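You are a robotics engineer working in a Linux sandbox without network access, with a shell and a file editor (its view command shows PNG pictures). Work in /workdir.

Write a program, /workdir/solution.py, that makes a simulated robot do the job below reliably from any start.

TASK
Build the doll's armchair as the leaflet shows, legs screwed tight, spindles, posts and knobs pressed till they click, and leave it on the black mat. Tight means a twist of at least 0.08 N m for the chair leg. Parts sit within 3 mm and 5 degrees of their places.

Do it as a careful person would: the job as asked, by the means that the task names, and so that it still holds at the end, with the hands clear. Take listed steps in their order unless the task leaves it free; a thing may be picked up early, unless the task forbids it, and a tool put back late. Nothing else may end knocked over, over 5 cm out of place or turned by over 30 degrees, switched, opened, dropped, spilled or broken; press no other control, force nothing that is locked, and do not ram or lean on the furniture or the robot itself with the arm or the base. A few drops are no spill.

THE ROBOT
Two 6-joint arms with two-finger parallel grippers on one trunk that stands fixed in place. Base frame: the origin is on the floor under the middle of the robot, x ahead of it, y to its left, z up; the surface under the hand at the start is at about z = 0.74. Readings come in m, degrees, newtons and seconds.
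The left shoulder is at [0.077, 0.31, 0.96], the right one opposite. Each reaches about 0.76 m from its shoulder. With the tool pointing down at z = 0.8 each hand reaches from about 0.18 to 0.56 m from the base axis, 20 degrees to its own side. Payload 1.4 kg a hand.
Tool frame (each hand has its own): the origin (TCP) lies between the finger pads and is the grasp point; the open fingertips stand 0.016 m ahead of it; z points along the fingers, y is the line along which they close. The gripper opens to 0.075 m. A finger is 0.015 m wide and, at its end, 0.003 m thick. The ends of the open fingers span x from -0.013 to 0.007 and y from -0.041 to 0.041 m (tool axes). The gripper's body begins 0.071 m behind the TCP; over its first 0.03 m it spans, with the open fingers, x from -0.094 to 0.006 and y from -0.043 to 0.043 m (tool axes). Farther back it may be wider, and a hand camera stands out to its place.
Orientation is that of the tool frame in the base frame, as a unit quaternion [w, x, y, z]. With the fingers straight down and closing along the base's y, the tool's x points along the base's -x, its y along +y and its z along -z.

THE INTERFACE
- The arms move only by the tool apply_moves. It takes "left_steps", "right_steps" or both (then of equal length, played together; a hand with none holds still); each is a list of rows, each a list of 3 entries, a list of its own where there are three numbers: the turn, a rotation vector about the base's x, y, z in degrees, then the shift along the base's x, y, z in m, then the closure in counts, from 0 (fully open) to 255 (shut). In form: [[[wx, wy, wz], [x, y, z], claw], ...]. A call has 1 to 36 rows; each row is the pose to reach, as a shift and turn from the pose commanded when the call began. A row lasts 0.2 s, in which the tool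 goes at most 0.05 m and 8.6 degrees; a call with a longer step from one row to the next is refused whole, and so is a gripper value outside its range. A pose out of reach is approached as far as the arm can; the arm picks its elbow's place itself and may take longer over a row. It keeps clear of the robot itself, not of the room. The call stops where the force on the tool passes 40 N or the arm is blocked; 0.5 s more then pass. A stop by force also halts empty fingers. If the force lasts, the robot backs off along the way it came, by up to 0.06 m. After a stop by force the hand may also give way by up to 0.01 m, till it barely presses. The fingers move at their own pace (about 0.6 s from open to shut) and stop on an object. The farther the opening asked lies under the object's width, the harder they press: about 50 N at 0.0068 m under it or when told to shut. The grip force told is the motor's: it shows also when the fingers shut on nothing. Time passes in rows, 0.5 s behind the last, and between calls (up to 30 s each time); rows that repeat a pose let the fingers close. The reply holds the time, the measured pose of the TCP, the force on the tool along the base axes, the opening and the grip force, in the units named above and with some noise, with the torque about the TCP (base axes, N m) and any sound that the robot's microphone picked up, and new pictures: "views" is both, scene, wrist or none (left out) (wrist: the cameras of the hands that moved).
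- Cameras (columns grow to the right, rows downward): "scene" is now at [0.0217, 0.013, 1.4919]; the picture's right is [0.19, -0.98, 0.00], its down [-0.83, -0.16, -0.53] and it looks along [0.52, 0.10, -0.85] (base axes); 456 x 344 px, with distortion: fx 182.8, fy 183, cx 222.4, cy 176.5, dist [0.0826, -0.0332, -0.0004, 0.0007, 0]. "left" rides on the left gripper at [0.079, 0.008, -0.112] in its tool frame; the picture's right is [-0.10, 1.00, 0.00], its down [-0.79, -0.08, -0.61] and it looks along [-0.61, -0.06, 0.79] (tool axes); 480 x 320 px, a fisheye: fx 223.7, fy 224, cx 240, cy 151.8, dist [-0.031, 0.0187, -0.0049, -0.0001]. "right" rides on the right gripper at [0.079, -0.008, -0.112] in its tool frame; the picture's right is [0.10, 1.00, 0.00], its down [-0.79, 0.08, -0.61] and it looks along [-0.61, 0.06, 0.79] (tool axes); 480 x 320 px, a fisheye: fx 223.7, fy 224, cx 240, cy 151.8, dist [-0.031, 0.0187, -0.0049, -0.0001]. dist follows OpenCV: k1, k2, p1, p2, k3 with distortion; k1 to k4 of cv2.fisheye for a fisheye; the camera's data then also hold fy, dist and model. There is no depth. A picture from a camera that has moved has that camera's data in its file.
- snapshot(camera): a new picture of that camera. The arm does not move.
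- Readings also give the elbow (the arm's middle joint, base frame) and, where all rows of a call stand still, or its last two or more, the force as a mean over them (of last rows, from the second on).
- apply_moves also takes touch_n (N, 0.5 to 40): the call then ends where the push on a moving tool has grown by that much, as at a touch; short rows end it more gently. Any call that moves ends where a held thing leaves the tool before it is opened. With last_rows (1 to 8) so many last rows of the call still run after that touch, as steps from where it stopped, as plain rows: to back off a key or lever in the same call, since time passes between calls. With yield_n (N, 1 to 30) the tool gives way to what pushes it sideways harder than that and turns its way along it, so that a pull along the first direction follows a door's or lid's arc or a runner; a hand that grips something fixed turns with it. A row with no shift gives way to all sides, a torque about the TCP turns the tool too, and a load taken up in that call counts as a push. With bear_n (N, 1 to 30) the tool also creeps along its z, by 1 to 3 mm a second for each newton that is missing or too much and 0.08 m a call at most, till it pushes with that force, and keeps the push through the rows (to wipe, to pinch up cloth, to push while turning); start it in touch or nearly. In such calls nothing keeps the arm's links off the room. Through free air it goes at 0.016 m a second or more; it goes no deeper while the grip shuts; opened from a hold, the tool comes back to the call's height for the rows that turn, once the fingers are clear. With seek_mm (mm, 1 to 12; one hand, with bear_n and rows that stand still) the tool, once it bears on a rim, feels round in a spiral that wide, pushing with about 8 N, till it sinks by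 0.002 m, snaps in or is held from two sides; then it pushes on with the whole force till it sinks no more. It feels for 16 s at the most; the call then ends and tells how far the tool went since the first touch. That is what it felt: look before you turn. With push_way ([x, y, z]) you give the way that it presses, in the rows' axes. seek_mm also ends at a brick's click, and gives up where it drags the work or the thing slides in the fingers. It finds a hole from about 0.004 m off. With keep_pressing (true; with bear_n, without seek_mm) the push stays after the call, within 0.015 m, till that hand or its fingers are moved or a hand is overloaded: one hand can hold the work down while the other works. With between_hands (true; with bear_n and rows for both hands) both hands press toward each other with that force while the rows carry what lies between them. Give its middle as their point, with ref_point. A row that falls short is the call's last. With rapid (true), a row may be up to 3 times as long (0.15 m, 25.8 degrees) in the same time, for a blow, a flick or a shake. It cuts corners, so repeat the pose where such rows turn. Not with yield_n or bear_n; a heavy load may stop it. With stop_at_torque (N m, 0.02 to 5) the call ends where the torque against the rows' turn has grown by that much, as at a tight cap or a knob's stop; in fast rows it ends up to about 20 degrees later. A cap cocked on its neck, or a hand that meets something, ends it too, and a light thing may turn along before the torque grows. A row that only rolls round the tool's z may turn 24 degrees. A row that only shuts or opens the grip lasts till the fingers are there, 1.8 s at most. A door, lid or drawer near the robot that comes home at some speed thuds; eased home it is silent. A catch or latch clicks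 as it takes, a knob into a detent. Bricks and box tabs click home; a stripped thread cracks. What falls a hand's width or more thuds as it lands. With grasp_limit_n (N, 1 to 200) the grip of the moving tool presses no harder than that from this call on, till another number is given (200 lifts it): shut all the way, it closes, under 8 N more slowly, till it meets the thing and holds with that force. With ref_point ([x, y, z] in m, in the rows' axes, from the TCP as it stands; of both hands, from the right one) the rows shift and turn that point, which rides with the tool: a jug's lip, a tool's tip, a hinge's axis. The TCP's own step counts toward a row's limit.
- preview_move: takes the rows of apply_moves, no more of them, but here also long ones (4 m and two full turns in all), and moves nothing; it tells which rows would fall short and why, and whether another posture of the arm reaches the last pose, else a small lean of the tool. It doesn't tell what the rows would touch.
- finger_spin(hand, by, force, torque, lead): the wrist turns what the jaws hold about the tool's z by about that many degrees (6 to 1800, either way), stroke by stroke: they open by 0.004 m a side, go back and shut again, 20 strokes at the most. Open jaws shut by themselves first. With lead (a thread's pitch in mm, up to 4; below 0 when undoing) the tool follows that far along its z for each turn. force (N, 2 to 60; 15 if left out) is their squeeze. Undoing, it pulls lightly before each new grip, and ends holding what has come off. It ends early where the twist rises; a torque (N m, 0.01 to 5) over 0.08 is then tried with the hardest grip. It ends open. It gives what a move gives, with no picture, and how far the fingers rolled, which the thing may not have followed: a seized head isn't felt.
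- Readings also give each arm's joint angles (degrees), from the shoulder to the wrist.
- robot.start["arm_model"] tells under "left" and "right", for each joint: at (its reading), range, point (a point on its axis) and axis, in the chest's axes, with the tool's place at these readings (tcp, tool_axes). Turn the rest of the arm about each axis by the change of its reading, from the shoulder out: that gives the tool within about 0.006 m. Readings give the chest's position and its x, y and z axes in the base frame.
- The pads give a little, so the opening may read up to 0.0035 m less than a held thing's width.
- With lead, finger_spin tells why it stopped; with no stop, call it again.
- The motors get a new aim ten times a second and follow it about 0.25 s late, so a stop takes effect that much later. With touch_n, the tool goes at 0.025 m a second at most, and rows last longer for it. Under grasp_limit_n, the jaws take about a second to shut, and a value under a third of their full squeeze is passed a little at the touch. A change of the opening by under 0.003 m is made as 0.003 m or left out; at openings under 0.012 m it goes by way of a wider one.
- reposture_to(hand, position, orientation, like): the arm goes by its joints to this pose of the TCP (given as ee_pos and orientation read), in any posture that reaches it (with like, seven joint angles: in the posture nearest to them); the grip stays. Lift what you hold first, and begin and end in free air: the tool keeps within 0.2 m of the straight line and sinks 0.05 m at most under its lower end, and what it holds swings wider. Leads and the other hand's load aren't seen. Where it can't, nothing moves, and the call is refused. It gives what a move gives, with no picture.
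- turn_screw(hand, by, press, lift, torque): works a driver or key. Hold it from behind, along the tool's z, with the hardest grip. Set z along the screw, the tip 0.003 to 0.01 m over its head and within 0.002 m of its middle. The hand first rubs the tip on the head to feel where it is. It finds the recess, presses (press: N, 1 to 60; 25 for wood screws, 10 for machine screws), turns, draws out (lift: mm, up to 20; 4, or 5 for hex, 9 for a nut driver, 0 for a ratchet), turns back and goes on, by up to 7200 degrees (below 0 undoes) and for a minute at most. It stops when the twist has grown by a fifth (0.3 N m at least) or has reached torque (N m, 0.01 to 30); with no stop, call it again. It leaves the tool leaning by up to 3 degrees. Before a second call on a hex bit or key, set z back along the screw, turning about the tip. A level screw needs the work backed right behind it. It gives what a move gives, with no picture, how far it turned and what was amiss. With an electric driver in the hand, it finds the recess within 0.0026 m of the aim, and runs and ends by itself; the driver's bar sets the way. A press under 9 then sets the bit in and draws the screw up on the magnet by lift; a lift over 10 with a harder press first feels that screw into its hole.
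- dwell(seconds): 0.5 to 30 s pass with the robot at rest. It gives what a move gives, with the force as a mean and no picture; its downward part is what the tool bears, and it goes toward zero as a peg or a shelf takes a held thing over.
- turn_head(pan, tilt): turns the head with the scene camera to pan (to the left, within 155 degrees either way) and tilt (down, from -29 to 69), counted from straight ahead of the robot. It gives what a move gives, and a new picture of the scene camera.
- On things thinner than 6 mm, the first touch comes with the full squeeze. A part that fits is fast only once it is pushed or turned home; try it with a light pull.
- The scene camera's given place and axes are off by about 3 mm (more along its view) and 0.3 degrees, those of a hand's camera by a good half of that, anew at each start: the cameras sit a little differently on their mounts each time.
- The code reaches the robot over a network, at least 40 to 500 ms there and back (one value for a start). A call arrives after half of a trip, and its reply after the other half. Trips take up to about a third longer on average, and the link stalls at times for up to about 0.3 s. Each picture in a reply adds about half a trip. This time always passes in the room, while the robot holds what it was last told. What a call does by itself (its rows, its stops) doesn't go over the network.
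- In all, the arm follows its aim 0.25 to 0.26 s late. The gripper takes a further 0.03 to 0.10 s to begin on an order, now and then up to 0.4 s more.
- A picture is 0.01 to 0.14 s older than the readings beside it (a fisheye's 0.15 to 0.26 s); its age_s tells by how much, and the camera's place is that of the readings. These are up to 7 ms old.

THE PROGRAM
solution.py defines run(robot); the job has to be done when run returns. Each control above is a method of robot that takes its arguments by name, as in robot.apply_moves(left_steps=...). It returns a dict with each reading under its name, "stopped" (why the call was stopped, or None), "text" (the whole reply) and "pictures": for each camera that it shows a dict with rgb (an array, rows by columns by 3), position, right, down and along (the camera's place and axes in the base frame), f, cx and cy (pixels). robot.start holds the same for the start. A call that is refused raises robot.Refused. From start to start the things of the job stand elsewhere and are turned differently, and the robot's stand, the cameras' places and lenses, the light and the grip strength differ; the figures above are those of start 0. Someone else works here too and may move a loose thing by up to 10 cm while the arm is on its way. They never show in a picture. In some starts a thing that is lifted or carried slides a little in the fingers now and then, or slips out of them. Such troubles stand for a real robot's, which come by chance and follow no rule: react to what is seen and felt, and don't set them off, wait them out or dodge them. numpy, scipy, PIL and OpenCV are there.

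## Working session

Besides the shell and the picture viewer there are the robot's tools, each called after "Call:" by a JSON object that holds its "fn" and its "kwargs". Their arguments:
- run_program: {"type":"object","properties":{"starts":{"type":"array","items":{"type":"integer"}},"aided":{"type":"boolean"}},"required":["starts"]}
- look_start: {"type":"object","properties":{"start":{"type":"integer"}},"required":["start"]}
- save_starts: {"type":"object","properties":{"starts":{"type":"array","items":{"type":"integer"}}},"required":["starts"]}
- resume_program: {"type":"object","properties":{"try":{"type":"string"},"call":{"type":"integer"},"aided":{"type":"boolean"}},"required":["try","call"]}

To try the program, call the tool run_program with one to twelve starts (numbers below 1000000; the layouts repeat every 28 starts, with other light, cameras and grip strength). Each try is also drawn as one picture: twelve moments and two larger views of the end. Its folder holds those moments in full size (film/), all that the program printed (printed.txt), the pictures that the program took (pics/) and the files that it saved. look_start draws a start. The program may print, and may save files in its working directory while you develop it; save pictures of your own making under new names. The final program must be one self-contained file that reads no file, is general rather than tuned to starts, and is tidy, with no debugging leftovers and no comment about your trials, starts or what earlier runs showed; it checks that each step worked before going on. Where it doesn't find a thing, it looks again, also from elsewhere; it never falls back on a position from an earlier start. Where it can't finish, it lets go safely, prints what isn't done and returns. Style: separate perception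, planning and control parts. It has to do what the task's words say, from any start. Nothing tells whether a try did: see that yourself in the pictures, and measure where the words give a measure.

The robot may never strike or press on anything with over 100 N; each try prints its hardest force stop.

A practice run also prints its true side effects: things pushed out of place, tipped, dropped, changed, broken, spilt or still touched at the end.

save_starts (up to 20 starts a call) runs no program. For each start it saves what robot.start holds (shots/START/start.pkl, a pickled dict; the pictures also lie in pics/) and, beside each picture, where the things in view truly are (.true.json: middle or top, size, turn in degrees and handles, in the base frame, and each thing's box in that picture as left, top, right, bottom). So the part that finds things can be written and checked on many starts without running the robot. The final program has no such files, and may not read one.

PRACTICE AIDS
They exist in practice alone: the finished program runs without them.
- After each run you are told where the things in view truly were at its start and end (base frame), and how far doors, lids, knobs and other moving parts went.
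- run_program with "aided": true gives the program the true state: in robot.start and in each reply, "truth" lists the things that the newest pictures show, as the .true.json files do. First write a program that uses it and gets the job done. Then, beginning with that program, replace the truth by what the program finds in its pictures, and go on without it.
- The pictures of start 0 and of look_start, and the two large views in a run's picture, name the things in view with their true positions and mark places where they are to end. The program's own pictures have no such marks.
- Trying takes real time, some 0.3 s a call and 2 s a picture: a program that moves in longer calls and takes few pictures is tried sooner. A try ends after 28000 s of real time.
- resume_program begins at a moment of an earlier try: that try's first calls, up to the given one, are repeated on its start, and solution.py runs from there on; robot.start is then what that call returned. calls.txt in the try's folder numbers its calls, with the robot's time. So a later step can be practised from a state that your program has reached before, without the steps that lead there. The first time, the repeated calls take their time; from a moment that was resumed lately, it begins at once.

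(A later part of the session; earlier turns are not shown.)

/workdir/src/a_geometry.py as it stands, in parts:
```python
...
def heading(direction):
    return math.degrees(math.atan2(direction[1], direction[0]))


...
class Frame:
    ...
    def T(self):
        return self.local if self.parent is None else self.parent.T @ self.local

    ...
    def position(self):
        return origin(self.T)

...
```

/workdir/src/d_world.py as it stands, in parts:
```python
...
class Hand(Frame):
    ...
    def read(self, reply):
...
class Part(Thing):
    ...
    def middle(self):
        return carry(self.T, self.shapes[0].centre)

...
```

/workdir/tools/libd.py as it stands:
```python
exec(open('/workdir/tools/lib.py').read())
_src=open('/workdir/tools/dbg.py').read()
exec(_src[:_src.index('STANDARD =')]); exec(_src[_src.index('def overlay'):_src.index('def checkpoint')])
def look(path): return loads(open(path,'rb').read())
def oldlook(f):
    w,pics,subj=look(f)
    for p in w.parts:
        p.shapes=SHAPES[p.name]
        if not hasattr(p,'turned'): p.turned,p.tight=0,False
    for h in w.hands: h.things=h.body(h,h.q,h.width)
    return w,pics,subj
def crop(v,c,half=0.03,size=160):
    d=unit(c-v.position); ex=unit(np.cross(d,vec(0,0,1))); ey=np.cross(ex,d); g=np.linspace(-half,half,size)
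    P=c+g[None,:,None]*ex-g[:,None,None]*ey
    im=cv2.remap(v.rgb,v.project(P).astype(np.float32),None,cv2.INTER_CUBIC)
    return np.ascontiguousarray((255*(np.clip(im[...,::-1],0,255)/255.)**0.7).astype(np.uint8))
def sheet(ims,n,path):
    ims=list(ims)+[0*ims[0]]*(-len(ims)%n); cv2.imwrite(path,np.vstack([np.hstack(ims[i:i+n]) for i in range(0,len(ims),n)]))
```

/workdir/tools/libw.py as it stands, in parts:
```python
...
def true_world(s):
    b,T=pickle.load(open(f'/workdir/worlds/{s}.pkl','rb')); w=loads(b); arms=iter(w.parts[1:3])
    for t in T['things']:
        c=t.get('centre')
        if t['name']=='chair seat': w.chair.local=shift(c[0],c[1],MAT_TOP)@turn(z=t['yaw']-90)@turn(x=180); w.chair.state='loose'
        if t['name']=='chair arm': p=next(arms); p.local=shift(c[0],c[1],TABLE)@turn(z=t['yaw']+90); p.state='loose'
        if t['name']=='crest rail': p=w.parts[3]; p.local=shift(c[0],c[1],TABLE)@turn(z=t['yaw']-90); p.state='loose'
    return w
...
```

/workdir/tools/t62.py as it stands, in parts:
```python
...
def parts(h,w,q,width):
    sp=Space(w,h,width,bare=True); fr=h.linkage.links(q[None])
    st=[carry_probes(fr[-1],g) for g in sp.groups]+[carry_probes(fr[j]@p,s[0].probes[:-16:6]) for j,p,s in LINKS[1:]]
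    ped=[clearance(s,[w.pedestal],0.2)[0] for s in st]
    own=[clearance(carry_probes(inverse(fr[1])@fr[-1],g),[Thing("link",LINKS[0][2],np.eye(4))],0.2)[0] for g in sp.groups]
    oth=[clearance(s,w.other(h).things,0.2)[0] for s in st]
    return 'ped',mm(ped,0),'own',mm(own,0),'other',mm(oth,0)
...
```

```bash
cd /workdir; cat src/b1_models.py; grep -n -a "crest" /tmp/m21.txt | head -12 | cut -c1-200; cat tools/libw.py
```

```text
# ======================================================================================
# Models of the kit, the workplace and the hands. Shapes are in millimetres.
# Every part goes on along its own -z. The seat's origin is the middle of its top; x runs to its back.
# ======================================================================================

TABLE = 0.74
MAT_TOP = TABLE + 0.002
MAT_SIDE = 0.25
BENCH_SPAN = vec([(-0.225, -0.48), (0.48, 0.48)])

# Log ratios of red to green and of green to blue, and a quarter of the log brightness, all against the bench.
TINTS = {"bench": (0, 0, 0), "mat": (0.18, -0.22, -0.1), "border": (0.38, 0.1, 0.11), "rack": (0.41, 0.13, 0.03),
         "paper": (0.24, -0.17, 0.05), "maple": (0.36, 0.1, 0.07), "cherry": (0.63, 0.11, 0.03),
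         "walnut": (0.52, 0.14, -0.11), "robot": (0.19, -0.16, -0.15), "steel": (0.23, -0.18, 0.08),
         "gold": (0.33, -0.02, 0.2)}


def millimetres(*values):
    return vec(*values) / 1000


def through(x, y, bottom, top, radius):
    return [Hole(x, y, top, radius, 1), Hole(x, y, bottom, radius, -1)]


STUDS = mirrored([(-55.5, 64), (58.5, 64)])
SPINDLE_HOLES = [(53, 30), (53, 0), (53, -30)]
TALL_POST_HOLES = mirrored([(53, 64)])
SHORT_POST_HOLES = mirrored([(-35, 64)])
POST_FOOT = [(0, 3.7), (12, 3.7), (12.01, 8.9), (18, 8.9), (21.5, 6.3), (28, 8.1), (36, 9), (44, 8.5), (56.5, 6.2), (62, 8.4), (66, 8.8)]

SHAPES = {
    "seat": [Board(mirrored([(-75, 71.5), (-63.3, 84), (64.6, 80), (75, 69.6)]), -18, 0, "cherry")]
    + [Turning([(-29, 2), (-18, 2)], "steel", (x, y, 0)) for x, y in STUDS]
    + [Hole(x, y, 0, 3.1, 1) for x, y in SPINDLE_HOLES] + [Hole(x, y, 0, 4.2, 1) for x, y in TALL_POST_HOLES + SHORT_POST_HOLES],
    "leg": [Turning([(0, 11.8), (20, 11.6), (24.5, 8.2), (29.5, 10.2), (35, 8.2), (44, 10.1), (52, 11.7), (60, 11.9),
                     (72, 9.8), (83, 7.6), (87, 9), (100, 6.7)], "maple")],
    "spindle": [Turning([(0, 2.5), (12, 2.5), (12.01, 4.7), (22, 5.6), (28, 4.3), (45, 5.9), (60, 6.4), (72, 5.9), (90, 4.2),
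                         (97, 5.2), (104, 4.3), (125, 3.7), (145, 3.1), (145.01, 2.6), (156, 2.6)], "walnut")],
    "tall post": [Turning(POST_FOOT + [(66.01, 6), (146, 6), (146.01, 4), (184, 4)], "maple")],
    "short post": [Turning(POST_FOOT + [(66.01, 4), (82, 4)], "maple")],
    "arm": [Board(mirrored([(-63.7, 8), (-56, 15), (56.5, 12.6), (63.7, 7)]), 0, 14, "cherry")]
    + through(-39.5, 0, 0, 14, 4.3) + through(48.5, 0, 0, 14, 6.2),
    "crest": [Board(mirrored([(-10, 76.3), (-6.3, 80), (6.3, 80), (10, 76.3)]), 0, 26, "cherry")]
    + through(0, 64, 0, 26, 4.4) + through(0, -64, 0, 26, 4.4) + [Inlay(x, 18, 86, 6) for x in (-10, 10)],
    "knob": [Turning([(0, 8), (3, 9.1), (7, 9.5), (11, 9.3), (15, 8.3), (19, 5.9), (24, 1.8)], "walnut"), Hole(0, 0, 0, 4.5, -1)],
}

# The least turn about its z that leaves a part as it was; zero for a turned part.
SYMMETRY = {name: 0 if isinstance(shapes[0], Turning) else 180 if name == "crest" else 360 for name, shapes in SHAPES.items()}


class Seating(NamedTuple):
    """A place on the chair: what goes there, its pose when home, and the heights above that at which it may catch on a rim."""
    name: str
    pose: np.ndarray
    mouths: np.ndarray


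def seatings(name, places, height, *mouths, turned=0):
    return [Seating(name, pose(millimetres(x, y, height)) @ turn(x=turned), millimetres(mouths)) for x, y in places]


LEG_SEATINGS = seatings("leg", STUDS, -18, 11, turned=180)
UPPER_SEATINGS = [seatings("spindle", SPINDLE_HOLES, -12, 12), seatings("tall post", TALL_POST_HOLES, -12, 12),
                  seatings("short post", SHORT_POST_HOLES, -12, 12), seatings("arm", mirrored([(4.5, 64)]), 54, 118, 80, 16),
                  seatings("crest", [(53, 0)], 134, 38, 10), seatings("knob", TALL_POST_HOLES, 160, 12)]


def lying(name, foot, head):
    """The pose of a turned part that rests on its side, touching at two heights of its profile."""
    shape = SHAPES[name][0]
    (low, high), (wide, narrow) = millimetres(foot, head), shape.radius_at(millimetres(foot, head))
    return on_table(name, turn(y=90 + math.degrees(math.atan2(wide - narrow, high - low))))


def resting(balls, middle, T):
    """Something made of balls and turned like this, resting on the plane z = 0 with its middle over the origin."""
    balls = carry_probes(T, balls)
    return shift(*-carry(T, middle)[:2], -(balls[:, 2] - balls[:, 3]).min()) @ T


def on_table(name, T):
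    return resting(SHAPES[name][0].probes, SHAPES[name][0].centre, T)


# The ways in which each part can lie on the bench, and how far the chair has turned over when it lies on its side.
SIDE_ANGLE = 96.0
RESTS = {"leg": [lying("leg", 5, 60), on_table("leg", np.eye(4))],
         "spindle": [lying("spindle", 60, 97)],
         "tall post": [lying("tall post", 66, 146), lying("tall post", 36, 66)],
         "short post": [lying("short post", 16, 66)],
         "arm": [on_table("arm", np.eye(4)), on_table("arm", turn(x=90))],
         "crest": [on_table("crest", turn(y=angle)) for angle in (0, 90, -90, 180)],
         "knob": [lying("knob", 6, 9), on_table("knob", np.eye(4)), on_table("knob", turn(y=110))]}

# A rack: its middle from the mat's middle, its size, the height of the rods' feet, their pitch, and the rods.
RACKS = [((110, 256), (52, 221, 28), 6, 56, ["leg"] * 4),
         ((0, -235), (36, 128, 20), 8, 46, ["spindle"] * 3),
         ((110, -260), (44, 188, 20), 8, 48, ["tall post"] * 2 + ["short post"] * 2)]

MAT = [Board(oblong(250, 250), 0, 2, "mat")]
CHAIR_ROOM = [Turning([(0, 120), (100, 135), (190, 135), (200, 115), (300, 115)], None)]
BENCH = [Board(mirrored([(-210.5, 464.5), (465, 464.5)]), -1, 0, "bench")]
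BENCH_BORDER = [Board(mirrored([(-225, 480), (480, 480)]), -30, -0.2, "border")]
BEYOND_BENCH = [Board(mirrored([(-225, 495), (480, 495)]), -2, -0.4, "border"),
                Board(mirrored([(-270, 540), (480, 540)]), -2, -0.6, "bench")]
NEIGHBOURS = [Board([(x, side * y) for x in (-300, 700) for y in (545, 1000)], -30, 30, None) for side in (1, -1)]
LEAFLET = [Solid(millimetres(mirrored([(0, 212, 0), (152, 212, 263), (170, 212, 0)])), "paper")]
PEDESTAL = [Board(mirrored([(-70, 405), (157, 405)]), 600, 893, "robot"), Turning([(893, 40), (1450, 25)], "robot", (-40, 0, 0))]


def finger_shapes(side):
    """One finger, in the tool's axes, with its pad in the plane y = 0."""
    knuckle = [(5, -0.5, -8), (5, 6.9, -8), (-22, -0.5, -8), (-22, 6.9, -8)]
    root = [(x, y, -50.7) for x in (5, -65) for y in (3.3, 24.5)]
    tip = [(x, y, 16) for x in (5, -5.3) for y in (0, 2.9)] + [(-13.3, 0, 7.7), (-13.3, 3.9, 7.7)]
    carrier = [(x, y, z) for x in (5, -90) for y in (3.3, 25) for z in (-58, -71)]
    return [Solid(millimetres(corners) * (1, side, 1), "robot") for corners in (tip + knuckle, knuckle + root, root + carrier)]


FINGERS = {side: finger_shapes(side) for side in (1, -1)}
HOUSING = [Board(mirrored([(-94, 43), (6, 43)]), -92, -63, "robot"), Turning([(-200, 30), (-92, 30)], "robot", (-44, 0, 0))]
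CAMERA = [Board(mirrored([(64, 22), (98, 22)]), -135, -100, "robot"), Board(mirrored([(-20, 12), (64, 12)]), -135, -112, "robot")]

# The arm's links: the number of the joint that carries each, its place there, and its shapes.
LINKS = [(1, np.eye(4), [Turning([(-40, 42), (305, 42)], "robot")]),
         (2, shift(z=0.06) @ turn(y=90), [Turning([(-45, 48), (30, 48), (50, 33), (210, 33), (220, 42), (285, 42)], "robot")]),
         (3, shift(z=0.025) @ turn(y=90), [Turning([(0, 40), (74, 40)], "robot")]),
         (3, shift(0.074), [Turning([(-35, 36), (100, 38)], "robot")])]
8:[30 64s w17] identify 0.64 crest loose [ 0.35  -0.232  0.753] x-113 z[0. 0. 1.]
9:[30 64s w17] ##  inspect [ 0.322 -0.22   0.753] False crest
12:[32 67s w19] identify 0.67 crest loose [ 0.346 -0.23   0.753] x67 z[0. 0. 1.]
13:[32 67s w19] ##  inspect [ 0.341 -0.228  0.753] True crest loose [ 0.346 -0.23   0.753] x67 z[0. 0. 1.]
426:[480 1046s w203] look 0.86/677 | r  r[-0.11 -0.07 -0.08] t[ 0.6  0.9 -0.5] | crest 0.69 r[-0.01 -0.01 -0.1 ] t[-0.3  0.8 -0.1]
428:[482 1049s w203] look 0.85/735 | r  r[-0.1  -0.01  0.08] t[-0.9  0.2  0.3] | crest 0.70 r[ 0.01 -0.01 -0.02] t[0.  0.1 0. ]
431:[484 1054s w203] ##  took right  crest held [ 0.347 -0.23   0.753] x-113 z[0. 0. 1.] lean 40 w 19.7
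433:[490 1075s w205] look 0.91/586 0.81/544 | l  r[ 0.04 -0.14 -0.08] t[-0.   0.3  0.1] | r  r[-0.08 -0.09  0.01] t[ 0.9 -0.2 -0.6] | crest 0.79 r[-0.3  -1.33  0.08] t[ 0.5 -0.4 -0.2] | seat 0.91 r[ 0
435:[493 1080s w207] look 0.91/591 0.82/546 | l  r[ 0.   -0.03  0.  ] t[ 0.2 -0.   0. ] | r  r[ 0.17 -0.13  0.15] t[-0.5 -0.7 -0.1] | crest 0.80 r[ 0.02 -0.34 -0.01] t[ 0.2 -0.   0.1] | seat 0.93 r[-0
436:[495 1083s w207]   settle True crest pins [[-0.3, 63.5, 41.1], [-0.2, -64.5, 41.2]] tilt [-0. -0.  0.] F [0. 0. 0.] click False
438:[496 1086s w207]   rel crest pins [[-0.4, 63.5, 30.6], [-0.3, -64.5, 30.7]] tilt [-0.1  0.   0. ] F [0. 0. 0.] click False
439:[496 1086s w207] ##  engaged 38.0 crest pins [[-0.4, 63.5, 30.6], [-0.3, -64.5, 30.7]] tilt [-0.1  0.   0. ] F [0. 0. 0.] click False
exec(open('/workdir/tools/libd.py').read())
def true_world(s):
    b,T=pickle.load(open(f'/workdir/worlds/{s}.pkl','rb')); w=loads(b); arms=iter(w.parts[1:3])
    for t in T['things']:
        c=t.get('centre')
        if t['name']=='chair seat': w.chair.local=shift(c[0],c[1],MAT_TOP)@turn(z=t['yaw']-90)@turn(x=180); w.chair.state='loose'
        if t['name']=='chair arm': p=next(arms); p.local=shift(c[0],c[1],TABLE)@turn(z=t['yaw']+90); p.state='loose'
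        if t['name']=='crest rail': p=w.parts[3]; p.local=shift(c[0],c[1],TABLE)@turn(z=t['yaw']-90); p.state='loose'
    return w
def mount(w,seating):
    p=next(p for p in w.parts if p.name==seating.name and p.state!='mounted'); p.parent,p.local,p.state=w.chair,seating.pose,'mounted'; return p
```

```bash
cd /workdir; export OMP_NUM_THREADS=1; cat > /tmp/t.py <<'E'
exec(open('/workdir/tools/libw.py').read())
w=true_world(21)
for p in w.parts[:4]: print(p.name,p.middle.round(4),heading(p.T[:3,0]))
print([r.position.round(3) for r in w.racks])
E
python3 /tmp/t.py; sed -n 1,30p /tmp/m21.txt | cut -c1-200; grep -a "crest" runs/022_start133/printed.txt | head -12 | cut -c1-220
```

```text
seat [ 0.427 -0.013  0.751] -2.0
arm [0.302 0.145 0.747] -147.00000000000003
arm [0.307 0.275 0.747] -65.0
crest [ 0.327 -0.222  0.753] -113.0
[array([0.538, 0.24 , 0.74 ]), array([ 0.428, -0.251,  0.74 ]), array([ 0.538, -0.276,  0.74 ])]
[10 19s w4] look 0.90/966 | l  r[ 0.04 -0.15  0.11] t[-2.2 -0.9  0.3]
[12 22s w5] look 0.91/832 | l  r[-0.01  0.07  0.18] t[1.2 0.4 0.4]
[19 37s w6] look 0.92/1060 | r  r[ 0.01 -0.17  0.03] t[-1.4 -0.2  0.1]
[21 40s w7] look 0.93/713 | r  r[ 0.02  0.13 -0.03] t[ 1.1 -0.1  0.4]
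[26 53s w10] look 0.90/301 0.96/493 | r  r[-0.06 -0.1   0.01] t[-0.6 -0.1  0.1]
[30 64s w15] look 0.92/1156 | r  r[-0.11  0.05 -0.2 ] t[-0.   0.4  0.3]
[30 64s w16] identify 0.35 arm loose [ 0.364 -0.215  0.747] x-25 z[0. 0. 1.]
[30 64s w17] identify 0.64 crest loose [ 0.35  -0.232  0.753] x-113 z[0. 0. 1.]
[30 64s w17] ##  inspect [ 0.322 -0.22   0.753] False crest
[32 67s w17] look 0.92/1187 | r  r[0.12 0.01 0.22] t[ 0.6 -0.9 -0.7]
[32 67s w18] identify 0.37 arm loose [ 0.361 -0.214  0.747] x-25 z[0. 0. 1.]
[32 67s w19] identify 0.67 crest loose [ 0.346 -0.23   0.753] x67 z[0. 0. 1.]
[32 67s w19] ##  inspect [ 0.341 -0.228  0.753] True crest loose [ 0.346 -0.23   0.753] x67 z[0. 0. 1.]
[34 72s w20] look 0.96/363 | l  r[ 0.08 -0.07 -0.06] t[ 0.2 -0.9  0.1]
[34 72s w20] identify 0.98 arm loose [0.308 0.274 0.747] x-65 z[0. 0. 1.]
[34 72s w20] ##  inspect [0.309 0.275 0.747] True arm loose [0.308 0.274 0.747] x-65 z[0. 0. 1.]
[36 77s w22] look 0.94/658 | l  r[ 0.22 -0.05  0.01] t[-1.4 -0.2 -0.2]
[36 77s w22] identify 0.99 arm loose [0.304 0.144 0.747] x-147 z[0. 0. 1.]
[36 77s w22] ##  inspect [0.301 0.144 0.747] True arm loose [0.304 0.144 0.747] x-147 z[0. 0. 1.]
[38 80s w23] look 0.88/976 | l  r[-0.18  0.06 -0.17] t[ 0.5  1.  -0.5]
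[38 80s w24] identify 0.97 knob loose [0.404 0.302 0.749] x0 z[1. 0. 0.]
[40 84s w25] look 0.93/652 | l  r[-0.01  0.11  0.02] t[-0.5  0.3 -0.3]
[40 84s w26] identify 0.95 knob loose [0.404 0.302 0.749] x2 z[1.   0.03 0.  ]
[40 84s w26] ##  inspect [0.406 0.303 0.749] True knob loose [0.404 0.302 0.749] x2 z[1.   0.03 0.  ]
[42 87s w27] look 0.91/658 | l  r[0.14 0.04 0.11] t[-0.7 -0.2  0.4]
[42 87s w28] identify 0.94 knob loose [0.437 0.149 0.749] x-79 z[ 0.19 -0.98  0.  ]
[44 92s w29] look 0.92/512 | l  r[-0.    0.02 -0.12] t[-1.1 -0.5 -0.3]
[44 92s w30] identify 0.95 knob loose [0.437 0.149 0.749] x-81 z[ 0.15 -0.99  0.  ]
[44 92s w30] ##  inspect [0.434 0.153 0.753] True knob loose [0.437 0.149 0.749] x-81 z[ 0.15 -0.99  0.  ]
[44 92s w30] CHECKPOINT ## ready
[30 63s w105] identify 0.93 crest loose [ 0.329 -0.226  0.753] x-113 z[0. 0. 1.]
[30 63s w105] ##  inspect [ 0.328 -0.225  0.753] True crest loose [ 0.329 -0.226  0.753] x-113 z[0. 0. 1.]
[703 1572s w2313] look 0.97/676 | r  r[ 0.15 -0.07  0.15] t[ 0.1 -0.7  0.6] | crest 0.95 r[-0.03  0.01 -0.37] t[-0.3 -1.2  0.2]
[705 1575s w2316] look 0.95/711 | r  r[-0.1   0.03 -0.12] t[ 0.   0.8 -0.5] | crest 0.89 r[0.01 0.   0.01] t[ 0.2 -0.   0. ]
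[707 1580s w2321] ##  took right  crest held [ 0.329 -0.224  0.753] x-113 z[ 0. -0.  1.] lean 40 w 19.2
[713 1600s w2352] look 0.85/594 0.78/524 | l  r[ 0.02 -0.19  0.08] t[-0.5  0.5 -0.6] | r  r[-0.02  0.01  0.07] t[ 1.   0.  -0.2] | crest 0.74 r[0.24 1.36 0.13] t[-0.3  0.9 -0.1] | seat 0.86 r[-0.01 -0.02 -0.02] t[-0.1  0
[716 1604s w2360] look 0.87/576 0.78/559 | l  r[0.01 0.03 0.01] t[ 0.2 -0.  -0. ] | r  r[ 0.06 -0.09  0.  ] t[ 0.  -0.   0.4] | crest 0.77 r[-0.05 -0.29 -0.  ] t[ 0.1 -0.1  0. ] | seat 0.86 r[ 0.01  0.   -0.03] t[ 0.  -0
[717 1606s w2362]   settle True crest pins [[-0.7, 63.7, 39.4], [-0.4, -64.3, 39.8]] tilt [-0.2 -0.3  0.1] F [5.5 3.2 2.1] click False
[718 1609s w2367]   rel crest pins [[-0.2, 64.6, 34.2], [-0.2, -63.4, 33.6]] tilt [ 0.3 -0.1  0. ] F [4.8 2.8 4.2] click False
[718 1609s w2367] ##  engaged 38.0 crest pins [[-0.2, 64.6, 34.2], [-0.2, -63.4, 33.6]] tilt [ 0.3 -0.1  0. ] F [4.8 2.8 4.2] click False
[719 1612s w2374]   rel crest pins [[0.1, 63.7, 13.3], [0.0, -64.3, 13.8]] tilt [-0.2  0.  -0. ] F [4.7 2.3 2. ] click False
[721 1612s w2377] look 0.90/543 0.75/594 | l  r[ 0.06 -0.03 -0.03] t[ 0.2 -0.1  0.2] | r  r[-0.09 -0.14  0.01] t[0.6 0.3 0.5] | crest 0.74 r[-0.   -0.08 -0.02] t[-0.  0. -0.] | seat 0.88 r[-0.18 -0.22  0.15] t[ 0.4 -0.1 
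```

```bash
cd /workdir; ls /tmp/expdir /tmp/expdir/look | head -30; cat src/c_vision.py
```

```text
/tmp/expdir:
ck
log.pkl
look

/tmp/expdir/look:
0004.pkl
0004_seat.jpg
0010.jpg
0010.pkl
0012.jpg
0012.pkl
0019.jpg
0019.pkl
0021.jpg
0021.pkl
0023.jpg
0023.pkl
0024.jpg
0024.pkl
0024_seat.jpg
0025.pkl
0026.jpg
0026.pkl
0027.pkl
0028.jpg
0028.pkl
0028_arm.jpg
0028_crest.jpg
0030.jpg


# ======================================================================================
# Perception: cameras, and fitting the outlines of known things to pictures.
# ======================================================================================

PIXEL_ORIGIN = -0.5
EDGE_NOISE = 1.0


class View(Frame):
    """A picture and the pose of the camera that took it."""

    def __init__(self, picture, local=None, doubt=None, parent=None):
        super().__init__(self.reported(picture) if local is None else local, doubt, parent)
        self.focal = vec(picture["f"], picture.get("fy", picture["f"]))
        self.middle = vec(picture["cx"], picture["cy"])
        self.dist = vec(picture["dist"])
        self.fisheye = picture["model"] == "fisheye"
        self.rgb = np.asarray(picture["rgb"], np.float32)
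        self.size = vec(self.rgb.shape[1], self.rgb.shape[0])
        self.smooth = cv2.GaussianBlur(self.rgb, (0, 0), 0.6)

    @staticmethod
    def reported(picture):
        u, _, vt = np.linalg.svd(np.stack([picture[k] for k in ("right", "down", "along")], 1))
        return pose(picture["position"], u @ vt)

    def _bend(self, r):
        k = self.dist
        r = np.minimum(r, 1.7)
        if self.fisheye:
            return 1 + r ** 2 * (k[0] + r ** 2 * (k[1] + r ** 2 * (k[2] + r ** 2 * k[3])))
        return 1 + r ** 2 * (k[0] + r ** 2 * (k[1] + r ** 2 * k[4]))

    def _skew(self, m):
        if self.fisheye:
            return 0.0
        x, y, (p1, p2) = m[..., 0], m[..., 1], self.dist[2:4]
        return np.stack([2 * p1 * x * y + p2 * (3 * x * x + y * y), p1 * (x * x + 3 * y * y) + 2 * p2 * x * y], -1)

    def project(self, points):
        local = carry(inverse(self.T), points)
        off = np.hypot(local[..., 0], local[..., 1]) + 1e-12
        r = np.arctan2(off, local[..., 2])
        if not self.fisheye:
            r = np.tan(np.minimum(r, 1.3))
        m = local[..., :2] * (r / off)[..., None]
        return (m * self._bend(r)[..., None] + self._skew(m)) * self.focal + self.middle + PIXEL_ORIGIN

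    def rays(self, pixels):
        bent = (np.asarray(pixels, float) - self.middle - PIXEL_ORIGIN) / self.focal
        m = bent
        for _ in range(6):
            m = (bent - self._skew(m)) / self._bend(np.linalg.norm(m, axis=-1))[..., None]
        r = np.linalg.norm(m, axis=-1, keepdims=True) + 1e-12
        angle = r if self.fisheye else np.arctan(r)
        return np.concatenate([m / r * np.sin(angle), np.cos(angle)], -1) @ self.T[:3, :3].T

    def on_level(self, pixels, z):
        rays = self.rays(pixels)
        return self.position + rays * ((z - self.position[2]) / rays[..., 2:])

    def shows(self, pixels, margin=3):
        inside = ((pixels > margin) & (pixels < self.size - 1 - margin)).all(-1)
        if self.fisheye:
            inside &= np.linalg.norm(pixels - self.size / 2, axis=-1) < 0.49 * self.size[0] - margin
        return inside

    def bares(self, points, scene):
        """Which points are in the picture with nothing in front of them."""
        return self.shows(self.project(points), 15) & in_sight(self.position, points, scene)

    def colours(self, pixels):
        pixels = np.asarray(pixels, np.float32)
        grid = pixels.reshape(len(pixels), -1, 2)
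        found = cv2.remap(self.smooth, grid, None, cv2.INTER_CUBIC, borderMode=cv2.BORDER_REPLICATE)
        return found.reshape(pixels.shape[:-1] + (3,))


def tint(rgb):
    """Log colour ratios and log brightness. Their differences do not depend on exposure or colour cast."""
    log = np.log(np.maximum(rgb, 0) + 6.0)
    return np.stack([log[..., 0] - log[..., 1], log[..., 1] - log[..., 2], log.mean(-1) / 4], -1)


def cast(eye, rays, things):
    """For each ray, the range and the tint of the first thing that it meets."""
    ranges, tints = np.full(len(rays), np.inf), np.full((len(rays), 3), np.nan)
    for thing in things:
        back = inverse(thing.T)
        local_eye, local_rays = carry(back, eye), rays @ back[:3, :3].T
        for shape in thing.shapes:
            to_centre = shape.centre - local_eye
            near = np.flatnonzero(to_centre @ to_centre - np.maximum(local_rays @ to_centre, 0) ** 2 < shape.radius ** 2)
            if len(near):
                met = shape.range_along(local_eye, local_rays[near])
                first = met < ranges[near]
                ranges[near[first]] = met[first]
                tints[near[first]] = TINTS.get(shape.material, np.nan)
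    return ranges, tints


def in_sight(eye, points, things):
    """Which points an eye sees past some things."""
    return cast(eye, unit(points - eye), things)[0] > np.linalg.norm(points - eye, axis=1)


class Outline:
    """Points on the outlines that some things should show in a view, and the edges found across them."""

    STEP = 0.5

    def __init__(self, view, things, scene, pitch=4.0):
        self.view, self.things = view, things
        points, tangents, owners, creased = [np.zeros((0, 3))], [np.zeros((0, 3))], [np.zeros(0, int)], [np.zeros(0, bool)]
        for index, thing in enumerate(things):
            T = thing.T
            eye = carry(inverse(T), view.position)
            for shape in thing.shapes:
                for p, t in shape.outline(eye, pitch / view.focal[0]):
                    points.append(carry(T, p))
                    tangents.append(t @ T[:3, :3].T)
                    owners.append(np.full(len(p), index))
                    creased.append(np.full(len(p), isinstance(shape, Board)))
        on = view.shows(view.project(np.concatenate(points)))
        points, tangents, owners, creased = (np.concatenate(values)[on] for values in (points, tangents, owners, creased))
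        pixels = view.project(points)
        along = unit(view.project(points + 1e-4 * tangents) - pixels)
        normals = along[:, ::-1] * (1, -1)
        depth = np.linalg.norm(points - view.position, axis=1)
        sides = [cast(view.position, view.rays(pixels + side * normals), scene) for side in (-2.0, 2.0)]
        slack = 0.004 + 0.03 * depth
        near, far = np.minimum(sides[0][0], sides[1][0]), np.maximum(sides[0][0], sides[1][0])
        contrast = (sides[1][1] - sides[0][1])[:, :2]
        seam = ~creased & (far < depth + slack) & (contrast == 0).all(1)
        on = (near > depth - 3 * slack) & (far > depth - slack) & ~seam
        self.points, self.owners, self.pixels = points[on], owners[on], pixels[on]
        self.along, self.normals = along[on], normals[on]
        self.contrast = contrast[on]

    def jacobian(self, frames):
        """How far each point moves across its edge, in pixels, for a twist of each frame."""
        moved = [self.view.project(self.points + 1e-5 * axis) - self.pixels for axis in np.eye(3)]
        gradient = np.stack([(m * self.normals).sum(1) for m in moved], 1) / 1e-5
        blocks = []
        for frame in frames:
            T = frame.T
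            moves = vec([frame in thing.lineage() for thing in self.things])[self.owners] - (frame in self.view.lineage())
            block = np.c_[np.cross(self.points - origin(T), gradient) @ T[:3, :3], gradient @ T[:3, :3]]
            blocks.append(block * moves[:, None])
        return blocks

    def edges(self, reach):
        """For offsets across each point: how well an edge there suits it, and that edge's exact offset."""
        offsets = np.arange(-reach - 2, reach + 2 + self.STEP, self.STEP)
        if not len(self.pixels):
            return np.zeros((0, len(offsets) - 8)), np.zeros((0, len(offsets) - 8))
        line = self.pixels[:, None] + offsets[:, None] * self.normals[:, None]
        strips = [self.view.colours(line + k * self.along[:, None]) for k in (-1.2, 0, 1.2)]
        profile = np.mean(strips, 0)
        brightness = (profile[:, 8:] + profile[:, :-8]).mean(-1) / 2
        slope = np.linalg.norm(profile[:, 2:] - profile[:, :-2], axis=-1)
        before, here, after = slope[:, 2:-4], slope[:, 3:-3], slope[:, 4:-2]
        peak = (here > before) & (here >= after)
        exact = offsets[4:-4] + self.STEP * np.where(peak, (after - before) / (2 * (2 * here - before - after) + 1e-6), 0)
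        askew = np.linalg.norm(strips[2] - strips[0], axis=-1)[:, 4:-4] / 2.4
        strength = np.maximum(here - 0.7 * askew - 1.5, 0) / (2.5 + 0.04 * brightness)
        hue = tint(profile)[..., :2]
        misfit = np.linalg.norm(hue[:, 8:] - hue[:, :-8] - self.contrast[:, None], axis=-1)
        allowed = 0.1 + 0.4 * np.linalg.norm(self.contrast, axis=-1, keepdims=True) + 0.1 * ~self.contrast.any(-1, keepdims=True)
        suits = np.nan_to_num(0.1 + 0.9 * np.exp(-0.5 * (misfit / allowed) ** 2), nan=0.6)
        return peak * self.view.shows(line[:, 4:-4], 1) * suits * strength ** 2 / (1 + strength ** 2), exact

    def support(self, thing=None):
        """The share of a thing's outline that the picture bears out, and the number of points judged."""
        on = np.ones(len(self.points), bool) if thing is None else self.owners == self.things.index(thing)
        if not on.any():
            return 0.0, 0
        merit, exact = self.edges(2)
        return float(np.minimum(2 * merit * (np.abs(exact) < 1.0), 1).max(1)[on].mean()), int(on.sum())


def share_found(outlines, things):
    """The share of these things' outlines that some pictures bear out."""
    shares, counts = vec([outline.support(thing) for outline in outlines for thing in things]).T
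    return shares @ counts / (counts.sum() + 2)


def best_offsets(J, mean, merit, exact, reach, trials):
    """The unknowns x, with prior N(mean, I), for which the offsets J x meet the most edges."""
    rows = np.arange(len(J))
    starts = [np.zeros(len(mean))]
    width = 1.5
    if trials:
        width = max(1.5, reach / 7)
        field = gaussian_filter1d(maximum_filter1d(merit, int(2 * width) | 1, axis=1), 2 * width, axis=1)
        guesses = mean + np.random.default_rng(0).standard_normal((trials, len(mean))) * 1.2
        some = rows[::1 + len(rows) // 500]
        cells = np.clip((guesses @ J[some].T + reach) / Outline.STEP + 0.5, 0, field.shape[1] - 1).astype(int)
        starts += list(guesses[np.argsort(-field[some, cells].sum(1))[:7]])
    order = np.argsort(-merit, axis=1)[:, :6]
    merit, exact = merit[rows[:, None], order], exact[rows[:, None], order]
    results = []
    for x in starts:
        for sigma in np.geomspace(width * 1.3, 0.55, 9 if trials else 5):
            weight = merit * np.exp(-0.5 * ((exact - (J @ x)[:, None]) / sigma) ** 2)
            score = np.log1p(weight.sum(1) / 0.15).sum()
            weight /= weight.sum(1, keepdims=True) + 0.15
            noise = max(EDGE_NOISE, sigma) ** 2
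            information = J.T @ (J * weight.sum(1)[:, None]) / noise
            x = np.linalg.solve(information + np.eye(len(x)), J.T @ (weight * exact).sum(1) / noise + mean)
        results.append((0.3 * score - 0.5 * length(x - mean) ** 2, x, information))
    return max(results, key=lambda result: result[0])[1:]


def fit(frames, sightings, rounds=3):
    """Adjust uncertain frames so that outlines meet edges. A sighting is (view, things to match, things that hide)."""
    priors = [frame.local for frame in frames]
    roots = [frame.doubt for frame in frames]
    state = np.zeros(6 * len(frames))
    for attempt in range(rounds):
        outlines = [Outline(*sighting) for sighting in sightings]
        J = np.vstack([np.hstack([block @ root for block, root in zip(outline.jacobian(frames), roots)])
                       for outline in outlines])
        if not len(J):
            return outlines
        wide = float(np.clip(3 * np.percentile(np.linalg.norm(J, axis=1), 80), 4, 30))
        reach = int(wide if attempt == 0 else 4 if attempt == rounds - 1 else max(4, wide / 3))
        merit, exact = map(np.vstack, zip(*[outline.edges(reach) for outline in outlines]))
        step, information = best_offsets(J, -state, merit, exact, reach, 1500 if attempt == 0 and reach > 4 else 0)
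        state += step
        for i, frame in enumerate(frames):
            frame.local = priors[i] @ pose_of(roots[i] @ state[6 * i:6 * i + 6])
    covariance = np.linalg.inv(information + np.eye(len(state)))
    for i, frame in enumerate(frames):
        frame.doubt = roots[i] @ np.linalg.cholesky(covariance[6 * i:6 * i + 6, 6 * i:6 * i + 6])
    return [Outline(*sighting) for sighting in sightings]


class Evidence:
    """Where a view shows a shape's material, unexplained by the known scene: +1 there, -1 where not, 0 where it cannot tell."""

    def __init__(self, view, scene, shape, highest):
        self.view, self.stride = view, 2 if view.fisheye else 1
        pixels = np.stack(np.meshgrid(*[np.arange(0, size, self.stride) for size in view.size]), -1)
        ranges, expected = np.full(pixels.shape[:2], np.inf), np.full(pixels.shape[:2] + (3,), np.nan)
        rays, on = view.rays(pixels), view.shows(pixels)
        on &= rays[..., 2] < -0.1
        ranges[on], expected[on] = cast(view.position, rays[on], scene)
        seen = tint(view.smooth[::self.stride, ::self.stride])
        known = np.isfinite(expected[..., 0])
        seen -= np.median((seen - expected)[known], 0) if known.any() else 0
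        expected, near = np.nan_to_num(expected), np.ones((3, 3), np.uint8)
        expected = np.clip(seen, cv2.erode(expected, near), cv2.dilate(expected, near))
        pixels_across = np.median(np.ptp(shape.probes[:, :3], axis=0)) * view.focal[0] / ranges
        towards = (TINTS[shape.material] - expected) * np.clip(pixels_across / 6.5, 0.55, 1)[..., None]
        apart = np.linalg.norm(towards, axis=-1)
        share = ((seen - expected) * towards).sum(-1) / (apart ** 2 + 1e-6)
        astray = np.linalg.norm(seen - expected - np.clip(share, 0, 1.5)[..., None] * towards, axis=-1)
        heights = view.position[2] + np.where(known, ranges, 0) * rays[..., 2]
        unsure = (cv2.dilate(1 - known.astype(np.uint8), near, iterations=2) > 0) | (apart < 0.11) | (heights > highest)
        self.map = np.clip(5 * (share - 0.45), -1, 1) * np.clip(2 - astray / 0.11, 0, 1) * ~unsure
        self.pixels = pixels[self.map > 0.3]

    def at(self, points):
        cells = np.round(self.view.project(points) / self.stride).astype(int)
        inside = ((cells >= 0) & (cells < self.map.shape[::-1])).all(-1)
        cells = np.clip(cells, 0, np.array(self.map.shape[::-1]) - 1)
        return self.map[cells[..., 1], cells[..., 0]] * inside

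    def filling(self, points, poses):
        """For each pose of some points, about 1 if the material shows at all of them."""
        inner = self.at(carry(poses, points[::1 + len(points) // 60]))
        return 1.3 * inner.sum(1) / (np.abs(inner).sum(1) + 0.3 * inner.shape[1])

    def likeness(self, shape, poses):
        """For each pose of a shape, about 1 if the material fills it and not the bench around it."""
        around = carry(poses, halo(shape))
        aside = np.abs(around[..., 2] - carry(poses, shape.centre[None])[..., 2]) < 0.008
        spilling = np.maximum(self.at(around) * aside, 0).sum(1) / (aside.sum(1) + 1)
        return self.filling(shape.probes[:, :3] * 0.92 + 0.08 * shape.centre, poses) - spilling


def halo(shape, distance=0.009):
    """Points all round a shape, at some distance from it."""
    balls = shape.probes[::1 + len(shape.probes) // 40]
    ways = unit(vec([way for way in itertools.product((-1, 0, 1), repeat=3) if np.count_nonzero(way) in (1, 2)]))
    points = (balls[:, None, :3] + (balls[:, None, 3:] + distance) * ways).reshape(-1, 3)
    points = points[shape.clearance(points) > 0.8 * distance]
    return points[::1 + len(points) // 150]


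def find_mat(view):
    """Roughly where the mat's middle is: a square that is not green, amid green, between the racks."""
    step = 0.004
    xs, ys = np.arange(0.05, 0.85, step), np.arange(-0.7, 0.7, step)
    ground = np.stack([*np.meshgrid(xs, ys, indexing="ij"), np.full((len(xs), len(ys)), TABLE)], -1)
    seen = tint(view.colours(view.project(ground)))
    green = seen[..., 0] < np.percentile(seen[30:140, 75:275, 0], 25) + 0.11
    x, y = np.meshgrid(np.arange(-45, 46) * step, np.arange(-100, 101) * step, indexing="ij")
    off = np.maximum(np.abs(x), np.abs(y))
    pattern = 1.0 * (off < MAT_SIDE / 2 + 0.03) - 2.0 * (off < MAT_SIDE / 2)
    for middle, size, *_ in RACKS:
        pattern -= (np.abs(x - middle[0] / 1000) < size[0] / 2000) & (np.abs(y - middle[1] / 1000) < size[1] / 2000)
    score = cv2.filter2D(2.0 * green - 1, -1, pattern, borderType=cv2.BORDER_CONSTANT)
    score[(xs < 0.25) | (xs > 0.6)] = score[:, np.abs(ys) > 0.3] = -np.inf
    return ground[np.unravel_index(score.argmax(), score.shape)]
```

```bash
cd /workdir; cat tools/dbg.py exp.py tools/libd.py; ls tools
```

```text
# ---------------------------------------------------------------- development hooks
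import pickle, time, io, base64, os, sys, traceback
np.set_printoptions(precision=4, suppress=True, linewidth=220)
DBG = dict(n=0, t0=time.time(), log=[], looks=0, t=0.0)
def mm(v, d=1): return (np.asarray(v) * 1e3).round(d)
def tw(T): t = twist_of(T); return f"r{np.degrees(t[:3]).round(2)} t{mm(t[3:])}"
def say(*a): print(f"[{DBG['n']} {DBG['t']:.0f}s w{time.time()-DBG['t0']:.0f}]", *a, flush=True)
def read_forces(self, reply, plain=Hand.read):
    plain(self, reply)
    self.force = vec(reply.get(self.side + "_mean force", reply[self.side + "_wrist_force"])); self.torque = vec(reply[self.side + "_ft_torque"])
Hand.read = read_forces
STANDARD = ('time_s', 'left_', 'right_', 'chest', 'head pan', 'left joints', 'right joints')
_call = Rig.call
def call(self, control, **kw):
    DBG['n'] += 1
    r = _call(self, control, **kw)
    DBG['t'] = r.get('time_s', DBG['t']); DBG['reply'] = r
    extra = [l for l in r['text'].split('\n') if l and not l.startswith(STANDARD + ('stops so far',)) and control != 'snapshot']
    if extra: say(control, ' | '.join(extra))
    if control != 'snapshot':
        DBG['log'].append((DBG['n'], control, kw, {k: v for k, v in r.items() if k not in ('pictures', 'text')},
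            {h.side: (s.aim.copy(), h.q.copy(), s.load(h.q), s.sure) for h, s in self.servos.items()}))
    return r
Rig.call = call
def overlay(o, sc=2):
    v = o.view; im = (255 * (v.rgb[..., ::-1] / 255.) ** 0.75).astype(np.uint8)
    im = cv2.resize(im, None, fx=sc, fy=sc, interpolation=cv2.INTER_CUBIC)
    if len(o.pixels):
        m, e = o.edges(2); good = np.minimum(2 * m * (np.abs(e) < 1), 1).max(1)
        for u, g in zip(o.pixels, good):
            c = tuple(np.round((u + .5) * sc - .5).astype(int)); cv2.circle(im, c, 1, (0, 255, 255) if g > 0.5 else (255, 0, 255), -1)
    return np.ascontiguousarray(im[::-1, ::-1]) if v.fisheye else im[:640, :]
class _P(pickle.Pickler):
    def persistent_id(s, o):
        if isinstance(o, list) and id(o) in _SH: return ('shapes', _SH[id(o)])
        if isinstance(o, type) and globals().get(o.__name__) is o and o.__module__ == Frame.__module__: return ('class', o.__name__)
        if o is DBG.get('robot') and o is not None: return ('robot', '')
class _U(pickle.Unpickler):
    def persistent_load(s, p): return _SHN[p[1]] if p[0] == 'shapes' else globals()[p[1]] if p[0] == 'class' else DBG.get('robot')
_SHN = dict(SHAPES, MAT=MAT, BENCH=BENCH, BORDER=BENCH_BORDER, LEAFLET=LEAFLET, PEDESTAL=PEDESTAL, F1=FINGERS[1], F2=FINGERS[-1], HOUSING=HOUSING, CAMERA=CAMERA, **{f'L{i}': l[2] for i, l in enumerate(LINKS)})
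_SH = {id(v): k for k, v in _SHN.items()}
def dumps(o): f = io.BytesIO(); _P(f).dump(o); return f.getvalue()
def loads(b): return _U(io.BytesIO(b)).load()
def checkpoint(o, label):
    os.makedirs('ck', exist_ok=True); open(f"ck/{DBG['n']:04d}.pkl", 'wb').write(dumps((DBG['n'], o))); say('CHECKPOINT', label)
_track = World.track; _match = World.match
def match(self, views, hands, subjects):
    fr = hands + subjects; before = [f.local for f in fr]
    outs = _match(self, views, hands, subjects); DBG['outs'] = outs
    say('look', ' '.join('%.2f/%d' % o.support() for o in outs), *[f"| {getattr(f,'name',None) or f.side[0]} {'%.2f' % share_found(outs, self.assembly(f)) if f in subjects else ''} {tw(inverse(b)@f.local)}" for f, b in zip(fr, before)])
    return outs
def track(self, pictures, subjects=(), *a, **k):
    os.makedirs('look', exist_ok=True); name = f"look/{DBG['n']:04d}"
    open(name + '.pkl', 'wb').write(dumps((self, pictures, subjects)))
    r = _track(self, pictures, subjects, *a, **k)
    if DBG.get('outs'): cv2.imwrite(name + '.jpg', np.hstack([overlay(o) for o in DBG['outs']]))
    return r
World.track = track; World.match = match
def status(rig, h, T=None):
    s = rig.servos[h]
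    say(h.side, origin(h.T).round(4), 'q', h.q.round(0), 'lag', (s.aim - h.q - s.load(h.q)).round(1), 'F', h.force.round(1), 'M', h.torque, 'w', mm(h.width), '' if T is None else f"miss {mm(origin(h.T)-origin(T))} {rotvec_of(h.T[:3,:3]@T[:3,:3].T).round(1)}")
def develop(robot, fresh, body):
    DBG['robot'] = robot
    try:
        if STATE:
            DBG['n'], o = loads(base64.b64decode(STATE))
        else:
            o = fresh(robot)
        body(o)
    except Exception:
        traceback.print_exc(file=sys.stdout)
    finally:
        pickle.dump(DBG['log'], open('log.pkl', 'wb')); say('END')
def note(*a): say('##', *a)
def wrap_method(cls, name, before=None, after=None):
    f = getattr(cls, name)
    def g(self, *a, **k):
        if before: before(self, *a, **k)
        r = f(self, *a, **k)
        if after: after(self, r, *a, **k)
        return r
    setattr(cls, name, g)
def where(p): return f"{p.name} {p.state} {p.middle.round(3)} x{heading(p.T[:3,0]):.0f} z{p.T[:3,2].round(2)}"
def rel(s, part, home):
    R = inverse(s.chair.T @ home) @ part.T
    return f"{part.name} pins {mm(carry(R, part.pins)).tolist()} tilt {rotvec_of(R[:3,:3]).round(1)} F {part.parent.force.round(1) if part.state=='held' else ''} click {s.rig.clicked}"
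CUR = {}
def after_glide(s, r, hand, *poses, **k):
    status(s, hand, poses[-1])
    if CUR and hand.held is CUR['part']: say('  rel', rel(CUR['s'], CUR['part'], CUR['home']))
def after_exert(s, r, hand, force=None, *a, later=False, **k):
    if CUR and hand.held is CUR['part'] and not later: note('  push', None if force is None else -force[2], rel(CUR['s'], CUR['part'], CUR['home']), r or '')
wrap_method(Rig, 'glide', after=after_glide)
wrap_method(Rig, 'push', after=after_exert)
wrap_method(Rig, 'settle', after=lambda s, r, hand, T, *a, **k: say('  settle', r, rel(CUR['s'], CUR['part'], CUR['home']) if CUR and hand.held is CUR['part'] else mm(origin(hand.T) - origin(T))))
wrap_method(Fitter, 'insert', before=lambda s, part, x: CUR.update(s=s, part=part, home=s.home_of(part, x)), after=lambda *a: CUR.clear())
wrap_method(Fitter, 'engage', after=lambda s, r, part, home, mouth: note(' engaged', mm(mouth), rel(s, part, home)))
wrap_method(Fitter, 'scrub', before=lambda s, part, home, mouth: note('  landed', mm(mouth), rel(s, part, home)), after=lambda s, r, part, home, mouth: note('  scrubbed', rel(s, part, home)))
wrap_method(Fitter, 'screw', after=lambda s, r, leg, x: note(' screwed', leg.turned, where(s.chair)))
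wrap_method(Skills, 'take', after=lambda s, r, hand, grip, part, *a: note(' took', hand.side, '' if grip.square else 'askew', where(part), 'lean %.0f' % angle_between(hand.T[:3, 2], DOWN), 'w', mm(hand.width)))
wrap_method(Skills, 'put_down', after=lambda s, r, part, place: note(' put down', where(part)))
wrap_method(Finder, 'inspect', after=lambda s, r, part, guess: note(' inspect', carry(guess, part.shapes[0].centre).round(3), r, where(part) if r else part.name))
wrap_method(Job, 'recover', before=lambda s, t: (note('TROUBLE', t, ' < '.join(f.name for f in traceback.extract_tb(t.__traceback__)[::-1] if f.name != 'g')), CUR.clear()))
wrap_method(Job, 'mount', after=lambda s, r, x: checkpoint(s, '## mounted ' + x.name))
for _n in ('carry_by_leg', 'stand_up'):
    wrap_method(Fitter, _n, before=lambda s, t, _n=_n: note(_n, t.hand.side, 'tipped', t.tipped, 'to', tw(t.path[-1])), after=lambda s, r, t: (note(' chair', tw(s.chair.T)), checkpoint(JOB[0], 'turned')))
def after_identify(w, r, part, view, guesses):
    say('identify', '%.2f' % r, where(part)); os.makedirs('look', exist_ok=True)
    cv2.imwrite(f"look/{DBG['n']:04d}_{part.name}.jpg", overlay(Outline(view, w.assembly(part), w.scene(view))))
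wrap_method(World, 'identify', after=after_identify)
JOB = []
def run(robot):
    DBG['robot'] = robot
    job = None
    try:
        if robot.start['time_s'] > 0:
            DBG['n'], old = loads(base64.b64decode(STATE))
            job = revive(old); JOB.append(job)
        else:
            job = Job(Rig(robot, World(robot.start))); JOB.append(job)
            job.get_ready(); checkpoint(job, '## ready')
        body(job)
    except Exception:
        note('FAILED', traceback.format_exc())
    try:
        job.clear_away(); note('undone', job.left_undone())
    except Exception:
        note('FAILED', traceback.format_exc())
    pickle.dump(DBG['log'], open('log.pkl', 'wb')); note('END cpu %.0f' % time.process_time())
def revive(old): return Job(old.rig)
class TooLong(Exception): pass
_c2 = Rig.call
def call2(self, control, **kw):
    if DBG['t'] > LIMIT[0]: LIMIT[0] = 1e9; raise TooLong()
    return _c2(self, control, **kw)
Rig.call = call2; LIMIT = [3300]
def body(job):
    try: job.assemble()
    except Stuck as t: note('GIVING UP', t); CUR.clear()
def after_travel(s, r, hand, T, *a, **k):
    if gap(hand.T, T)[0] > 0.01: say('travel miss', hand.side, mm(origin(hand.T) - origin(T)), hand.q.round(0))
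wrap_method(Rig, 'travel', after=after_travel)
exec(open('/workdir/tools/lib.py').read())
_src=open('/workdir/tools/dbg.py').read()
exec(_src[:_src.index('STANDARD =')]); exec(_src[_src.index('def overlay'):_src.index('def checkpoint')])
def look(path): return loads(open(path,'rb').read())
def oldlook(f):
    w,pics,subj=look(f)
    for p in w.parts:
        p.shapes=SHAPES[p.name]
        if not hasattr(p,'turned'): p.turned,p.tight=0,False
    for h in w.hands: h.things=h.body(h,h.q,h.width)
    return w,pics,subj
def crop(v,c,half=0.03,size=160):
    d=unit(c-v.position); ex=unit(np.cross(d,vec(0,0,1))); ey=np.cross(ex,d); g=np.linspace(-half,half,size)
    P=c+g[None,:,None]*ex-g[:,None,None]*ey
    im=cv2.remap(v.rgb,v.project(P).astype(np.float32),None,cv2.INTER_CUBIC)
    return np.ascontiguousarray((255*(np.clip(im[...,::-1],0,255)/255.)**0.7).astype(np.uint8))
def sheet(ims,n,path):
    ims=list(ims)+[0*ims[0]]*(-len(ims)%n); cv2.imwrite(path,np.vstack([np.hstack(ims[i:i+n]) for i in range(0,len(ims),n)]))
L.sh
base.py
build.sh
crop.py
ctl.py
dbg.py
draw.py
kin0.py
lay.py
lib.py
libd.py
libw.py
mkworlds.py
mock.py
mockall.sh
mont.py
peak.py
plot.py
sub.py
t30.py
t31.py
t32.py
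t33.py
t34.py
t35.py
t36.py
t37.py
t38.py
t39.py
t40.py
t41.py
t42.py
t43.py
t44.py
t45.py
t46.py
t47.py
t50.py
t51.py
t52.py
t53.py
t54.py
t55.py
t60.py
t61.py
t62.py
t63.py
t64.py
t65.py
t66.py
t67.py
t68.py
t69.py
t70.py
t71.py
t72.py
t73.py
t74.py
t75.py
t76.py
t77.py
t78.py
t79.py
t80.py
t81.py
t82.py
t83.py
t84.py
t85.py
t86.py
t90.py
t91.py
t92.py
t93.py
t94.py
t95.py
t96.py
t97.py
```

```bash
cd /tmp/expdir/look; python3 -c "
import cv2,numpy as np
a=[cv2.imread(f) for f in ('0030_crest.jpg','0032_crest.jpg')]
cv2.imwrite('/workdir/view/m21.png',cv2.resize(np.hstack(a),None,fx=0.75,fy=0.75))"; ls | sed -n 18,32p
```

```text
0026.pkl
0027.pkl
0028.jpg
0028.pkl
0028_arm.jpg
0028_crest.jpg
0030.jpg
0030.pkl
0030_arm.jpg
0030_crest.jpg
0032.jpg
0032.pkl
0032_arm.jpg
0032_crest.jpg
0034.jpg
```

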